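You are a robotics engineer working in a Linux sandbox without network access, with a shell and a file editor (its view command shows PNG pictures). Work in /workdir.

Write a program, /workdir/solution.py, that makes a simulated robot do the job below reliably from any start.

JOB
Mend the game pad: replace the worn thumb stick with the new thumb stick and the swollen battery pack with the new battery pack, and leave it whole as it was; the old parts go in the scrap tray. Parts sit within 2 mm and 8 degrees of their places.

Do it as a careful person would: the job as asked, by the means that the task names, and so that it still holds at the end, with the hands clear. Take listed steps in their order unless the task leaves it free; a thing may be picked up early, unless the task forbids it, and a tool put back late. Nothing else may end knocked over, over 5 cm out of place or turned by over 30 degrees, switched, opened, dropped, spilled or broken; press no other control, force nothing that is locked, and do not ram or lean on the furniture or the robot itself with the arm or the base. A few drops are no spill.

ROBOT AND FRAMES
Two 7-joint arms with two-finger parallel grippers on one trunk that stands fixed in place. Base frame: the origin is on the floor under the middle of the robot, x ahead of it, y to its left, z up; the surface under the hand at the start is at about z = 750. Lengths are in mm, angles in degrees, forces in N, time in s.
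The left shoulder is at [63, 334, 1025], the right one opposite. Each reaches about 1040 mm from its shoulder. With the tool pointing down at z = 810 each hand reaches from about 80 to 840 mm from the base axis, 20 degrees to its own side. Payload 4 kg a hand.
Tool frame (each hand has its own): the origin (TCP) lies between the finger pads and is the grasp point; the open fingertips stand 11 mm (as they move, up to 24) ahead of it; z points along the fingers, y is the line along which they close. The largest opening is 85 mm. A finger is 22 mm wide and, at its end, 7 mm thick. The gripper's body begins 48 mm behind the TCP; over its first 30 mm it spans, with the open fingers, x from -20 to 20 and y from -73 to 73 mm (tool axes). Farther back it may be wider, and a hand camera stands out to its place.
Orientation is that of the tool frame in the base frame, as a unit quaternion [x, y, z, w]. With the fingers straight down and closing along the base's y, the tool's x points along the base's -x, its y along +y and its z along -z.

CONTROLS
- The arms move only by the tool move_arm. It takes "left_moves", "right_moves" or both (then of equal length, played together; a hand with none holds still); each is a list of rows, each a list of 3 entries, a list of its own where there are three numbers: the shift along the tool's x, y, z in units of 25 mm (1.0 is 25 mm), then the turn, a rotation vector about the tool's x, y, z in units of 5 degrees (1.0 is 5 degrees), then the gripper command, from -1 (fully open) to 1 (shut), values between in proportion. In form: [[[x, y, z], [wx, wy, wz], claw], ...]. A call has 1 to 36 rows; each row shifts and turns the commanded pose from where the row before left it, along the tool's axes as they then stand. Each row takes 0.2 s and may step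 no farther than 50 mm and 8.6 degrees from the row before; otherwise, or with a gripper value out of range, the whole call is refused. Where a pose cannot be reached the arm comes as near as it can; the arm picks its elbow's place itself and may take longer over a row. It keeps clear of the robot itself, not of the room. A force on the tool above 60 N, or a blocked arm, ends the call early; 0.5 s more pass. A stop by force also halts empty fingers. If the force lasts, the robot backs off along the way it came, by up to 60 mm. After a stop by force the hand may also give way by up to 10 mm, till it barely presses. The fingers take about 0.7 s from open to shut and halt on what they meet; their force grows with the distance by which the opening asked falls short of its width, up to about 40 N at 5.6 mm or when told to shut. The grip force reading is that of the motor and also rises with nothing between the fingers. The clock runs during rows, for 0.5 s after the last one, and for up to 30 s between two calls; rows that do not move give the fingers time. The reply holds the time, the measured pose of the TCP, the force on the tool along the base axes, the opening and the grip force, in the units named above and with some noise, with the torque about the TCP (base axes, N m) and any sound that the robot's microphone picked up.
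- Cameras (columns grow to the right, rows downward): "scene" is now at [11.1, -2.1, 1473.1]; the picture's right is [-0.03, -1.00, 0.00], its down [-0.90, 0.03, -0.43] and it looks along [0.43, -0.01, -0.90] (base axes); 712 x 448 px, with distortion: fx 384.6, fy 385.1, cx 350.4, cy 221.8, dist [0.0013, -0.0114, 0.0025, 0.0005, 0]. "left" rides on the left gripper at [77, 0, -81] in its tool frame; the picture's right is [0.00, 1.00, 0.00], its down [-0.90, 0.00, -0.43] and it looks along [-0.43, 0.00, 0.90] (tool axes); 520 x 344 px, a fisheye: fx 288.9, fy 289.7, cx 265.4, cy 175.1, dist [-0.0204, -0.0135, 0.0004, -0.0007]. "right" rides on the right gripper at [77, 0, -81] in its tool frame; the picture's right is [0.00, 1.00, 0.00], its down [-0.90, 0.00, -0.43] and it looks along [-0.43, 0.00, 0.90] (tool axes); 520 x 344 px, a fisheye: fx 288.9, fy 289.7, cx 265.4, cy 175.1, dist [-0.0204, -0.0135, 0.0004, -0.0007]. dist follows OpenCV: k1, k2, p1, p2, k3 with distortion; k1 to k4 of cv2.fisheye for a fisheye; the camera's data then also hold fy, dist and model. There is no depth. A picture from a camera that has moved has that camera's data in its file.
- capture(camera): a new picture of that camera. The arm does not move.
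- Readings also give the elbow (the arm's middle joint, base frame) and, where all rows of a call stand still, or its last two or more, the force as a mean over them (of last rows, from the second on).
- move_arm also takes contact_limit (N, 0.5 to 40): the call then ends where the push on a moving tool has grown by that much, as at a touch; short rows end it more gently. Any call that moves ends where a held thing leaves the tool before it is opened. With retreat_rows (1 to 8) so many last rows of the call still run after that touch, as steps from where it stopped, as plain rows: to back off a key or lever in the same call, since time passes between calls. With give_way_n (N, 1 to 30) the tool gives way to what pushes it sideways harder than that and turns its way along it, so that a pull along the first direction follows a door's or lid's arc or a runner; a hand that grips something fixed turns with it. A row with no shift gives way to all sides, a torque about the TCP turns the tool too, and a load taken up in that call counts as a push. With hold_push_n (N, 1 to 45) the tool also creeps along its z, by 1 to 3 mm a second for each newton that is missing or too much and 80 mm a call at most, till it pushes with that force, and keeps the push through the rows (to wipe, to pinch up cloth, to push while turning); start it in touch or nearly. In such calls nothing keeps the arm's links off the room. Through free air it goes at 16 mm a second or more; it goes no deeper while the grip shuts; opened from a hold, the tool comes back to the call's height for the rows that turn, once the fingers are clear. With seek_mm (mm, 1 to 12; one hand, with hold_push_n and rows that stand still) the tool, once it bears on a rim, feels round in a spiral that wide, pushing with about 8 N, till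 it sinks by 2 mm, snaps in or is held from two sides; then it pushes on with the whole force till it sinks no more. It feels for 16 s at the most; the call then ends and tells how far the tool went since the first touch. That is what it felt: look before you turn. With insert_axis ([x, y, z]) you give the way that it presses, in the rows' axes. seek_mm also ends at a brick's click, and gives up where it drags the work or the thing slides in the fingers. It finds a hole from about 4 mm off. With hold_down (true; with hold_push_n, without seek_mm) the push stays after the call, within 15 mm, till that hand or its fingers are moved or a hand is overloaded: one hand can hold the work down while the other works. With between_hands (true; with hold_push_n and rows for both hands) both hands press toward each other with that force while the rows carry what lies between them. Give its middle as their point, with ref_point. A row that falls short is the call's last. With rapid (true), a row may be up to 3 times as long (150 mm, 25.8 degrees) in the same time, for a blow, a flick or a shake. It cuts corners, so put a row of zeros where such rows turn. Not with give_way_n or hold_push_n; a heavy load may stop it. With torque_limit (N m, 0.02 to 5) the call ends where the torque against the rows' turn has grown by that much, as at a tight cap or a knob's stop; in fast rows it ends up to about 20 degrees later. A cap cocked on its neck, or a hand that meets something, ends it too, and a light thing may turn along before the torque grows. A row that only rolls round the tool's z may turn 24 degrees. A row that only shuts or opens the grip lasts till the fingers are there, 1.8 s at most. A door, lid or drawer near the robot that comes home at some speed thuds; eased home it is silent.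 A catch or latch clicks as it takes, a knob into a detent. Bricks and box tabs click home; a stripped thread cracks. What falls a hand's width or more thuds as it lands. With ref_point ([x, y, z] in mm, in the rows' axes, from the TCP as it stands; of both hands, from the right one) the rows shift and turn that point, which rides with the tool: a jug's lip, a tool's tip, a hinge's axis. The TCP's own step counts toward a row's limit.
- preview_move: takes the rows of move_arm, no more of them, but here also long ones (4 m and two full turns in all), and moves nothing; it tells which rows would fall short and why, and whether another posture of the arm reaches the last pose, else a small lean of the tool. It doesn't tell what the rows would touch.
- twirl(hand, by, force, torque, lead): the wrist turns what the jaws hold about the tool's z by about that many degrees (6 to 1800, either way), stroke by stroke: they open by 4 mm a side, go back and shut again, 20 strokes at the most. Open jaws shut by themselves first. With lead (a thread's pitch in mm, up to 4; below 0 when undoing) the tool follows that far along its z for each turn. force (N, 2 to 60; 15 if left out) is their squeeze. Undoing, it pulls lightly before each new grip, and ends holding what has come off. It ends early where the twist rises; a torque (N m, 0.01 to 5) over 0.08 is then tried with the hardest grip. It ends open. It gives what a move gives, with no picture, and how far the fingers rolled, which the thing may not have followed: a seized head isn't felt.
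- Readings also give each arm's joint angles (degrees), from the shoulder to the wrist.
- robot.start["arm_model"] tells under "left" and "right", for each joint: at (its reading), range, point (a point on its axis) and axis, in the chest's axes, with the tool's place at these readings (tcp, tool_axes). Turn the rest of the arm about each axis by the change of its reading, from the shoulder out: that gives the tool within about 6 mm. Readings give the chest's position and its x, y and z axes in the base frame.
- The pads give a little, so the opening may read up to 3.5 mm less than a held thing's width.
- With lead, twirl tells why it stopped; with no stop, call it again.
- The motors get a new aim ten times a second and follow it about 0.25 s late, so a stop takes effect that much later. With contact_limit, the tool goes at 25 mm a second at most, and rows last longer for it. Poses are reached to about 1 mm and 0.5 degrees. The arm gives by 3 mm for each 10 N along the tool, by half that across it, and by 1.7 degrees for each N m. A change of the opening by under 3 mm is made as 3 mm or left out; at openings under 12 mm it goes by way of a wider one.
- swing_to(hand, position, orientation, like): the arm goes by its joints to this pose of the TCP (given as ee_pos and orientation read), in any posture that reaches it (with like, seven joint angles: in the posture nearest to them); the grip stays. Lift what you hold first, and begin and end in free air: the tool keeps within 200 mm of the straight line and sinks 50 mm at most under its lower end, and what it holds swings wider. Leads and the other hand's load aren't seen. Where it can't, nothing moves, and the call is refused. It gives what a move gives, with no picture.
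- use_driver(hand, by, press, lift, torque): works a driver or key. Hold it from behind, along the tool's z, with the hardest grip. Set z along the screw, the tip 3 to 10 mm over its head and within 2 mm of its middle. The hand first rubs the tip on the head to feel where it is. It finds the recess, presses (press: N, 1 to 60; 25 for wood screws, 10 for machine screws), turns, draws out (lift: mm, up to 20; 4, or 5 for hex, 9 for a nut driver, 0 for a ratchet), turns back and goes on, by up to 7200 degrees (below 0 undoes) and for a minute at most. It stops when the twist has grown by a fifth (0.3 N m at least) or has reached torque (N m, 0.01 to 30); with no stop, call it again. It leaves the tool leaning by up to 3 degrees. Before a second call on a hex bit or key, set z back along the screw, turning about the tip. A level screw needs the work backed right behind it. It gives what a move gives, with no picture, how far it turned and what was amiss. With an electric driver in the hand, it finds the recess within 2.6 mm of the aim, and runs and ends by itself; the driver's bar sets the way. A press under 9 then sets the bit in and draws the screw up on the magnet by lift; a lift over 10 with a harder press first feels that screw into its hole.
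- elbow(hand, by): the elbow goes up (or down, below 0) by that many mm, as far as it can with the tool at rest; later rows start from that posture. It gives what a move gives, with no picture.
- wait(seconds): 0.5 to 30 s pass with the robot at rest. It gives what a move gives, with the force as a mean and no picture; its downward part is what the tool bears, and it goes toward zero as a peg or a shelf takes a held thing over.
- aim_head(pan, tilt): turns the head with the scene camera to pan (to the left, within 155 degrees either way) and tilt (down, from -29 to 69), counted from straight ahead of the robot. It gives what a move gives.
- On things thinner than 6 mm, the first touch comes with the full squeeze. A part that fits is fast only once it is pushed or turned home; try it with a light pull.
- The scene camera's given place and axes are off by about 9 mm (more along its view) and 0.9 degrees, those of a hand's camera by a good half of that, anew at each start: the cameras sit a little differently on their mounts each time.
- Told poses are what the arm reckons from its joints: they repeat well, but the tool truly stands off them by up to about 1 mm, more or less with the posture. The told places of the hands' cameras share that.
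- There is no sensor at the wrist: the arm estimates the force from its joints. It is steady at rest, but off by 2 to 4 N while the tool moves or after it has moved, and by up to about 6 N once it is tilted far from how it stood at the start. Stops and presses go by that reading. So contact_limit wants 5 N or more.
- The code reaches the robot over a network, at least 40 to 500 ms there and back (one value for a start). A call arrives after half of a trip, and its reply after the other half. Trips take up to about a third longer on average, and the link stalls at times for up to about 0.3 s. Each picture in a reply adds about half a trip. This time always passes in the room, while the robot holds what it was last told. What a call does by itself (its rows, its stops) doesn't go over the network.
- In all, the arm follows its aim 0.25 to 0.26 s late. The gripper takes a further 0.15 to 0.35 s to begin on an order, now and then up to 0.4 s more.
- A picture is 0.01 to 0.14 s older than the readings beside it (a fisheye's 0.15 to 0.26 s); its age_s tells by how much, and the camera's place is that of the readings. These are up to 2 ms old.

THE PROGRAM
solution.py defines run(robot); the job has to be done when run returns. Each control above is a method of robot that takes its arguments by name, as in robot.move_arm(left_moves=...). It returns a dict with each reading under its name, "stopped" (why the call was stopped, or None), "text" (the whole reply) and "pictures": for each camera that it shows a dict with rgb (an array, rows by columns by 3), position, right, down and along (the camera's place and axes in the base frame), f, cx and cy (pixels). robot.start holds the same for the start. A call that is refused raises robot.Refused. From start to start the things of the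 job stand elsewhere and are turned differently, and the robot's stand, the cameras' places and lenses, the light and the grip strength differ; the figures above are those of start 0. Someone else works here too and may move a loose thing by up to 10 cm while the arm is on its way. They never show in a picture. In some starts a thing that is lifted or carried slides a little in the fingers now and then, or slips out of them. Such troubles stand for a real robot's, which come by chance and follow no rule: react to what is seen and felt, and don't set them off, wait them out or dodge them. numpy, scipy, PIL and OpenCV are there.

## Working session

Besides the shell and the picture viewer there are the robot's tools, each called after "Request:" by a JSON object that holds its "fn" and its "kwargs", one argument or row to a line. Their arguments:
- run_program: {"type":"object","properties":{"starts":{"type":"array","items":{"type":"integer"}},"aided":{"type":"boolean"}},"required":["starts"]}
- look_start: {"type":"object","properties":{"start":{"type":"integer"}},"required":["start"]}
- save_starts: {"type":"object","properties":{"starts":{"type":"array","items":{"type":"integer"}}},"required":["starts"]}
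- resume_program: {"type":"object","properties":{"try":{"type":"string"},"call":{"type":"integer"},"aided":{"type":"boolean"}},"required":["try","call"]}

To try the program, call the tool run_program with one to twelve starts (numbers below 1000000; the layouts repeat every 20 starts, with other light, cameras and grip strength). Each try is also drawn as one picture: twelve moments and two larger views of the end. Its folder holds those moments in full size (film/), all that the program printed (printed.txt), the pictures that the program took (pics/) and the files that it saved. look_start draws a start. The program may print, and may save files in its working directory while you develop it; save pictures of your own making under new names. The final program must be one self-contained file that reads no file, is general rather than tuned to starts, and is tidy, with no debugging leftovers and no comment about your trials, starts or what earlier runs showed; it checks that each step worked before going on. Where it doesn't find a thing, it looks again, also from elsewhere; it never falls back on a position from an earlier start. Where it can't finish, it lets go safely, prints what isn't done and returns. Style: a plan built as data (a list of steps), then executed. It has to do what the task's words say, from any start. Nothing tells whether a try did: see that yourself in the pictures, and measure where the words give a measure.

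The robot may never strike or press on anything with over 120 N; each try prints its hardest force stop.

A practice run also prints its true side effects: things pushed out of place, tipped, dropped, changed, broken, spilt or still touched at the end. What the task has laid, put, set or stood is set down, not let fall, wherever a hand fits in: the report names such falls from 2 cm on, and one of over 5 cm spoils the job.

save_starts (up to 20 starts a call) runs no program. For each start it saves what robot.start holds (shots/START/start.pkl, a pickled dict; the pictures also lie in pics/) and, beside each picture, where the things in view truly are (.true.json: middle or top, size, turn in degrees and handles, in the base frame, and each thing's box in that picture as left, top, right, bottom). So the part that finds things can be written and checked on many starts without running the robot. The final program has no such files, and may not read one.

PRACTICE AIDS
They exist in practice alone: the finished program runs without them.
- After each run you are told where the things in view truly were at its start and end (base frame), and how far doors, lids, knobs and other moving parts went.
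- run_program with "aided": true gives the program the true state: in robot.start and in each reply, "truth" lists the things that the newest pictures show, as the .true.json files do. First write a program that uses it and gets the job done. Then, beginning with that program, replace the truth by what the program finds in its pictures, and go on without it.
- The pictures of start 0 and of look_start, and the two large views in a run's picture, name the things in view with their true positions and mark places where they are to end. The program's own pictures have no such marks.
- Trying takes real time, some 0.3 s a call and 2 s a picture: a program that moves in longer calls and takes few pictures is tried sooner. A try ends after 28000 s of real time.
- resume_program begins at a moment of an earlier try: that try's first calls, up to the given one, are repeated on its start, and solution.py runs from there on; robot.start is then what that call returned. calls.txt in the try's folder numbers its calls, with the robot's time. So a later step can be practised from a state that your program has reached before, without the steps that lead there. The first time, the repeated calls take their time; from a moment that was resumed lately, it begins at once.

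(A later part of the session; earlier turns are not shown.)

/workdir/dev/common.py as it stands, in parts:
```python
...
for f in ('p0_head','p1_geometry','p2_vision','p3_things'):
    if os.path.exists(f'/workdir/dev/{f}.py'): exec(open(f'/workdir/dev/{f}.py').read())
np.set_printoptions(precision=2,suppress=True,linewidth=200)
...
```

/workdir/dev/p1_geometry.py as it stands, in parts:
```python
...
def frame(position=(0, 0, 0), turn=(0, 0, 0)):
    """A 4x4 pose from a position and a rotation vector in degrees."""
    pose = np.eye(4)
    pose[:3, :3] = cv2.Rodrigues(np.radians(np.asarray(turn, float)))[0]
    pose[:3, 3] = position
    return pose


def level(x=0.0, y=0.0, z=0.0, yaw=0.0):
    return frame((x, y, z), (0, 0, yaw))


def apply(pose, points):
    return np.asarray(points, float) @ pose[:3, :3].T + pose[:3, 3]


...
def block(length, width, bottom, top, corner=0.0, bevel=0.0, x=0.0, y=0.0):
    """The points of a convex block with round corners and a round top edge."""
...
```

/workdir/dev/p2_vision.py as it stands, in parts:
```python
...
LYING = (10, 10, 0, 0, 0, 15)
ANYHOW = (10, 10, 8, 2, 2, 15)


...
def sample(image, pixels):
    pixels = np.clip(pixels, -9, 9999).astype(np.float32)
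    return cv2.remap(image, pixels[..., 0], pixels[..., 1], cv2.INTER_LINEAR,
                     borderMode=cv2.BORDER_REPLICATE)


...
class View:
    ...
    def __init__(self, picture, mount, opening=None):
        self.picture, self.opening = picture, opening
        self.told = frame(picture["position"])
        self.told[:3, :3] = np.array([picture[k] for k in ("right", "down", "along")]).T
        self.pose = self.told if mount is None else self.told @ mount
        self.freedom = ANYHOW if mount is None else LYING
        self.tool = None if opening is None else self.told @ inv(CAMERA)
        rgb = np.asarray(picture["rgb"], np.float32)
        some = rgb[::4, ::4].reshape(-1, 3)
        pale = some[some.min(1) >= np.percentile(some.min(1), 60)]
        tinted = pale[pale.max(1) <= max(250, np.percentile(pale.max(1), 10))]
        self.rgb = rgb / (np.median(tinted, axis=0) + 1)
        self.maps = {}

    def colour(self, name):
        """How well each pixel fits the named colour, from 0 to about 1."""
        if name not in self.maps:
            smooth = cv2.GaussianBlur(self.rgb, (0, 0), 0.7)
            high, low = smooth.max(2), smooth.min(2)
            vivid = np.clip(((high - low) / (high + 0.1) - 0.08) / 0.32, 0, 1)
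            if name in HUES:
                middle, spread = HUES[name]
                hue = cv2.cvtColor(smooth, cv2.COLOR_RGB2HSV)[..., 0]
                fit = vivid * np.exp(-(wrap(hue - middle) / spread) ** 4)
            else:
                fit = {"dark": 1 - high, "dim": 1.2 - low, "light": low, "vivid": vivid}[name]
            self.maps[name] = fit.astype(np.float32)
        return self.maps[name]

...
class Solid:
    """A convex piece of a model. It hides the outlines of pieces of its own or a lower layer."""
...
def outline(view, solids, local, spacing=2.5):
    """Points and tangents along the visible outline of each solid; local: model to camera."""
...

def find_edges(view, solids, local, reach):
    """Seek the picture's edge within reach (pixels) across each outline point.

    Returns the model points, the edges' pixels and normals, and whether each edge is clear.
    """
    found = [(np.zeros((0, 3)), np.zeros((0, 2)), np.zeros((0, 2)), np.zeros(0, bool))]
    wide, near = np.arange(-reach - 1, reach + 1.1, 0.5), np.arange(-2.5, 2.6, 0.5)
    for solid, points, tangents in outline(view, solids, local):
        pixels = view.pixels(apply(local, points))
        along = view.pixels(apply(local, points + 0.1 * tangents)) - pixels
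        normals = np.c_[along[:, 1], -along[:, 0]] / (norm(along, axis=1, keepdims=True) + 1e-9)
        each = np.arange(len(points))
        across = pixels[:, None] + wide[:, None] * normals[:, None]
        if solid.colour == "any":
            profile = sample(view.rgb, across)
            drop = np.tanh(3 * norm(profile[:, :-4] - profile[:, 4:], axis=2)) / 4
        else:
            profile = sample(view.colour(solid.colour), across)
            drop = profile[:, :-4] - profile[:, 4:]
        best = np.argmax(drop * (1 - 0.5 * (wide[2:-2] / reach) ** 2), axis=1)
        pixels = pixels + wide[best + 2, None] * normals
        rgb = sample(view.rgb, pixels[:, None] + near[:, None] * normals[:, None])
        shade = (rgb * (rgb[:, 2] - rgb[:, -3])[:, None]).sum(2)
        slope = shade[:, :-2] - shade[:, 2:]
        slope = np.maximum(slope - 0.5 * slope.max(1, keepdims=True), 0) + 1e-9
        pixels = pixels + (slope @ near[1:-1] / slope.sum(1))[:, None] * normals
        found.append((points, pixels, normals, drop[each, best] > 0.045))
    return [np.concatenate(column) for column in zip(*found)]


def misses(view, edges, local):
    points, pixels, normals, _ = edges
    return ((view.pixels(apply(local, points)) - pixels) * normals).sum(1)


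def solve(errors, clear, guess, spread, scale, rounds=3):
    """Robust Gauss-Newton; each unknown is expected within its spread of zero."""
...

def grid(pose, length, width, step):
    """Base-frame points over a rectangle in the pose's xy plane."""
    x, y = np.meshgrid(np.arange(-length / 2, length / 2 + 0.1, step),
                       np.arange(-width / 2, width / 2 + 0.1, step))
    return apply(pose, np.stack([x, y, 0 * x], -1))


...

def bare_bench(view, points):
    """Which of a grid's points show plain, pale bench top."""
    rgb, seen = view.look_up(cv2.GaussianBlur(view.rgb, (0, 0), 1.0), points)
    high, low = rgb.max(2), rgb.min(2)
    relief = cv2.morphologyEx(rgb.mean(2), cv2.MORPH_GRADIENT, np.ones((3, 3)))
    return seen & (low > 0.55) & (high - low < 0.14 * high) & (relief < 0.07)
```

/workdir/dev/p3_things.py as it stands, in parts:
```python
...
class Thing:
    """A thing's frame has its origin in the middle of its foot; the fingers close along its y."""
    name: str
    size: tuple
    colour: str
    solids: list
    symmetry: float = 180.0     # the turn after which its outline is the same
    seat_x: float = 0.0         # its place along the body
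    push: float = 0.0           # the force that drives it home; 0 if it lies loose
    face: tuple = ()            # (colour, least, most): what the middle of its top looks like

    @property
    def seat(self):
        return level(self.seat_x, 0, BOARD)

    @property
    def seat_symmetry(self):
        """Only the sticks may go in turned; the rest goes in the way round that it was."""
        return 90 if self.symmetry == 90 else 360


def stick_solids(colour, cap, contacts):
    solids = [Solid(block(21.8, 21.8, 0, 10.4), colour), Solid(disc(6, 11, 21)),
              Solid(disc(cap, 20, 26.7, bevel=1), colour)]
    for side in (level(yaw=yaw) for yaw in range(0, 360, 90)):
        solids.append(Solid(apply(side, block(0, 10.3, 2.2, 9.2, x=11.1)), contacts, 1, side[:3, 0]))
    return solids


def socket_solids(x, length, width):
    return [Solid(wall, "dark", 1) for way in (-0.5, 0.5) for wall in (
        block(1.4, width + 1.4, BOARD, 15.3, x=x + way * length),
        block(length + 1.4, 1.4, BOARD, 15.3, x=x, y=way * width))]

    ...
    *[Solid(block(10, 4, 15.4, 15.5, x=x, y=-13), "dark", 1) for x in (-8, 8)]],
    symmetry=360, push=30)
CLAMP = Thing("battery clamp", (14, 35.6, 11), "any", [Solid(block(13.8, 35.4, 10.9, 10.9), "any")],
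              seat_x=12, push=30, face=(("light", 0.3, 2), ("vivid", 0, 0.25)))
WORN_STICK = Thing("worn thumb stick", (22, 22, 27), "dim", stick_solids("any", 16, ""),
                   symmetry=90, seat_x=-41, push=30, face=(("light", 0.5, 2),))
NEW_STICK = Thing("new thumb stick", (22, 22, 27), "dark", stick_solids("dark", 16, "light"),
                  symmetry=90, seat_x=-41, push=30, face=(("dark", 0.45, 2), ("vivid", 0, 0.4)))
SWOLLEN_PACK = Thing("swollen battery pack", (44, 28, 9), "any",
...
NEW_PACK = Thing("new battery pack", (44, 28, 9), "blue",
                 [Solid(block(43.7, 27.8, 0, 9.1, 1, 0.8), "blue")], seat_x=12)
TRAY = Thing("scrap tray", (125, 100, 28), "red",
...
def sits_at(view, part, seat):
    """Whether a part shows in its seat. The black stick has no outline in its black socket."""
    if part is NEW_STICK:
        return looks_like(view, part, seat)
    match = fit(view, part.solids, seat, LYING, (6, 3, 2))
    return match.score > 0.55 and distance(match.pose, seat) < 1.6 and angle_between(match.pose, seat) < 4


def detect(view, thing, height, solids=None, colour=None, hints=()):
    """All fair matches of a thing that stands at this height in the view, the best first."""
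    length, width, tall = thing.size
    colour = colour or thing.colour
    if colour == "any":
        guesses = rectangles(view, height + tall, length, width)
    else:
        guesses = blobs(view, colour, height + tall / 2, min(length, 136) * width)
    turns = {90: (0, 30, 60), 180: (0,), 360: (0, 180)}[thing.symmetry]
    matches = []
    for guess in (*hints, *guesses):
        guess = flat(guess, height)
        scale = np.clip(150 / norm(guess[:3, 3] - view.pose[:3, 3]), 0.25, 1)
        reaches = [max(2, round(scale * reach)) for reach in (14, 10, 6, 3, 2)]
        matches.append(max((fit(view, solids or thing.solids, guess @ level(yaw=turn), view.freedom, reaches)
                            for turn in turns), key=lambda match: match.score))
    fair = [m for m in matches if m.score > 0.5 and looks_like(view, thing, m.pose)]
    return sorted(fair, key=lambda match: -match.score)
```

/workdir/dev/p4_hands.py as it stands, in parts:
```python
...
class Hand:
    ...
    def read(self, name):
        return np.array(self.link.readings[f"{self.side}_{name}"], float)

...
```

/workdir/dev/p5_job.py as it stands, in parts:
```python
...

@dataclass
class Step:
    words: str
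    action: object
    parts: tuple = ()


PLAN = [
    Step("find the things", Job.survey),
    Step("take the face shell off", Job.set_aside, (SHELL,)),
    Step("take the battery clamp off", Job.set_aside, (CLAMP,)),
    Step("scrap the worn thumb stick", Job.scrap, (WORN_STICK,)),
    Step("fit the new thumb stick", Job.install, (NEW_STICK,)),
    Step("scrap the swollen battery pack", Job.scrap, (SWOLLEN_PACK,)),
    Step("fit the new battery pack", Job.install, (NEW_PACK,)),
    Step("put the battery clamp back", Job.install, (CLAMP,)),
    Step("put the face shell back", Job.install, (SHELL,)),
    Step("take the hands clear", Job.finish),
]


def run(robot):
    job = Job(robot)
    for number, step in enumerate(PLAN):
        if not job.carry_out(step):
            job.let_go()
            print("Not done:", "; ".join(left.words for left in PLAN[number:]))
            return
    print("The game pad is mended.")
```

```bash
cd /workdir && mkdir -p dev/old && cp dev/p*.py dev/old/ && python3 - <<'E'
def sub(p,pairs):
    s=open(p).read()
    for a,b in pairs:
        assert s.count(a)==1,(p,a,s.count(a)); s=s.replace(a,b)
    open(p,'w').write(s)
def cut(p,a,b,new):
    s=open(p).read(); i=s.index(a); j=s.index(b,i) if b else len(s); open(p,'w').write(s[:i]+new+s[j:])
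open('dev/ed.py','w').write('''
def sub(p,*pairs):
    p='/workdir/dev/'+p; s=open(p).read()
    for a,b in zip(pairs[::2],pairs[1::2]):
        assert s.count(a)==1,(p,a,s.count(a)); s=s.replace(a,b)
    open(p,'w').write(s)
def cut(p,a,b,new):
    p='/workdir/dev/'+p; s=open(p).read(); i=s.index(a); j=s.index(b,i) if b else len(s); open(p,'w').write(s[:i]+new+s[j:])
G,V,T,H,J='p1_geometry.py','p2_vision.py','p3_things.py','p4_hands.py','p5_job.py'
''')
E
python3 - <<'E'
exec(open('/workdir/dev/ed.py').read())
sub(V,"ANYHOW = (10, 10, 8, 2, 2, 15)\n","NEARLY_LYING = (10, 10, 8, 2, 2, 15)\nANYHOW = (10, 10, 8, 12, 12, 15)\n",
"self.freedom = ANYHOW if","self.freedom = NEARLY_LYING if",
"""            else:
                fit = {"dark": 1 - high, "dim": 1.2 - low, "light": low, "vivid": vivid}[name]
""","""            elif name == "relief":
                fit = np.tanh(8 * cv2.morphologyEx(smooth.mean(2), cv2.MORPH_GRADIENT, np.ones((3, 3)))) ** 2
            else:
                fit = {"dark": 1 - high, "black": np.clip(1.3 - 3 * high, 0, 1), "dim": 1.2 - low,
                       "light": low, "vivid": vivid}[name]
""")
cut(V,"@dataclass\nclass Match","def grid(",'''@dataclass
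class Match:
    """A fitted model; score is the share of its outline that lies on an edge, edges are by view."""
    pose: np.ndarray
    score: float
    edges: list


def fit(views, solids, guess, spread=LYING, reaches=(10, 6, 3, 2)):
    """Fit a model's pose to some views; spread gives its freedom along and about its own axes."""
    starts, change = [inv(view.pose) @ guess for view in views], np.zeros(6)

    def errors(values):
        moved = frame(values[:3], values[3:])
        return np.concatenate([misses(view, found, start @ moved)
                               for view, found, start in zip(views, edges, starts)])

    for reach in (*reaches, None):
        edges = [find_edges(view, solids, start @ frame(change[:3], change[3:]), reach or 3)
                 for view, start in zip(views, starts)]
        clear = np.concatenate([found[3] for found in edges])
        if reach:
            change = solve(errors, clear, change, spread, 0.6 * reach)
    hits = clear & (np.abs(errors(change)) < 1.2)
    return Match(guess @ frame(change[:3], change[3:]), hits.sum() / max(len(hits), 20 * len(views)), edges)


def best_shift(views, solids, pose, shifts):
    """Try a model at many shifts from a pose; returns the best one's edge strength and pose."""
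    strength, count = np.zeros(len(shifts)), 0
    for view in views:
        local = inv(view.pose) @ pose
        moves = view.pixels(apply(inv(view.pose), pose[:3, 3] + shifts)) - view.pixels(local[:3, 3])
        for solid, points, tangents in outline(view, solids, local, 5):
            pixels, normals = outline_pixels(view, local, points, tangents)
            image = view.colour("light" if solid.colour == "any" else solid.colour)
            drop = np.subtract(*[sample(image, pixels + way * normals + moves[:, None]) for way in (-2, 2)])
            strength += np.tanh(6 * (np.abs(drop) if solid.colour == "any" else drop)).sum(1)
            count += len(points)
    return strength.max() / max(count, 12 * len(views)), frame(shifts[strength.argmax()]) @ pose


''')
sub(V,"""        pixels = view.pixels(apply(local, points))
        along = view.pixels(apply(local, points + 0.1 * tangents)) - pixels
        normals = np.c_[along[:, 1], -along[:, 0]] / (norm(along, axis=1, keepdims=True) + 1e-9)
""","""        pixels, normals = outline_pixels(view, local, points, tangents)
""","def find_edges(",'''def outline_pixels(view, local, points, tangents):
    """Where outline points lie in the picture, and their outward normals there."""
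    pixels = view.pixels(apply(local, points))
    along = view.pixels(apply(local, points + 0.1 * tangents)) - pixels
    return pixels, np.c_[along[:, 1], -along[:, 0]] / (norm(along, axis=1, keepdims=True) + 1e-9)


def find_edges(''',"def bare_bench(",'''def peaks(values, size, count):
    """The cells where a patch of this size stands out most, as (contrast, row, column)."""
    contrast = cv2.GaussianBlur(values, (0, 0), 0.3 * size) - cv2.GaussianBlur(values, (0, 0), 0.9 * size)
    for _ in range(count):
        row, column = np.unravel_index(contrast.argmax(), contrast.shape)
        yield contrast[row, column], row, column
        cv2.circle(contrast, (int(column), int(row)), int(size), -1, -1)


def bare_bench(''')
sub(T,"""    face: tuple = ()            # (colour, least, most): what the middle of its top looks like
""","""    face: tuple = ()            # (colour, least, most): what the middle of its top looks like
    cues: tuple = ("relief", "light")   # by what it stands out on the bench and on other things
    tips: tuple = (0,)          # the turns about its y after which it can come to rest
    underside: tuple = ()       # the solids that show only once it has tipped over
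""",'''        return 90 if self.symmetry == 90 else 360
''','''        return 90 if self.symmetry == 90 else 360

    @property
    def corners(self):
        return block(*self.size[:2], 0, self.size[2])

    def tipped(self, angle):
        """Its pose when tipped towards -x by this angle, resting over the origin."""
        turn = frame(turn=(0, -angle, 0))
        corners = apply(turn, self.corners)
        return level(-corners[:, 0].mean(), 0, -corners[:, 2].min()) @ turn

    def model(self, tip):
        return [*self.solids, *self.underside] if tip else self.solids
''',"symmetry=360, push=30)",'symmetry=360, push=30, cues=("teal", "teal"))',
'''[Solid(block(13.8, 35.4, 10.9, 10.9), "any")],
              seat_x=12, push=30, face=(("light", 0.3, 2), ("vivid", 0, 0.25)))''','''[Solid(block(13.8, 35.4, 10.5, 10.9), "any")],
              seat_x=12, push=30, face=(("light", 0.25, 2), ("vivid", 0, 0.25)), tips=(0, 90, 180),
              underside=[Solid(block(13.8, 1.4, 0, 10.9, y=y), "any") for y in (-17, 17)])''',
'''face=(("light", 0.5, 2),))''','''face=(("light", 0.5, 2),), tips=(0, 90))''',
'''("vivid", 0, 0.4)))''','''("vivid", 0, 0.4)),
                  cues=("dark", "black"), tips=(0, 90, 180))''',
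'''"blue")], seat_x=12)''','''"blue")], seat_x=12, cues=("blue", "blue"))''',
"match = fit(view, part.solids, seat","match = fit([view], part.solids, seat","fit(view, solids or","fit([view], solids or")
open('/workdir/dev/'+T,'a').write('''def match_anyhow(views, part, point, heights):
    """The best match of a part that lies near a point in any way, and how far it has tipped."""
    shifts = np.concatenate([grid(level(z=height - point[2]), 32, 32, 1.6).reshape(-1, 3) for height in heights])
    guesses = []
    for tip in part.tips:
        yaws = np.arange(0, 360 if tip == 90 else part.symmetry, min(15, 800 / norm(part.size[:2])))
        found = [best_shift(views, part.model(tip), level(*point, yaw) @ part.tipped(tip), shifts) for yaw in yaws]
        guesses += [(pose, tip) for _, pose in sorted(found, key=lambda item: -item[0])[:6 // len(part.tips)]]
    middle = level(z=part.size[2] / 2)
    slants = [(0, 0, 0)] + [(18, 0, 0), (-18, 0, 0), (0, 18, 0), (0, -18, 0)] * (len(heights) > 1)
    return max(((fit(views, part.model(tip), pose @ middle @ frame(turn=slant) @ inv(middle), ANYHOW, (8, 5, 3, 2)), tip)
                for pose, tip in guesses for slant in slants), key=lambda item: item[0].score)


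''')
E
```

```text
(no output)
```

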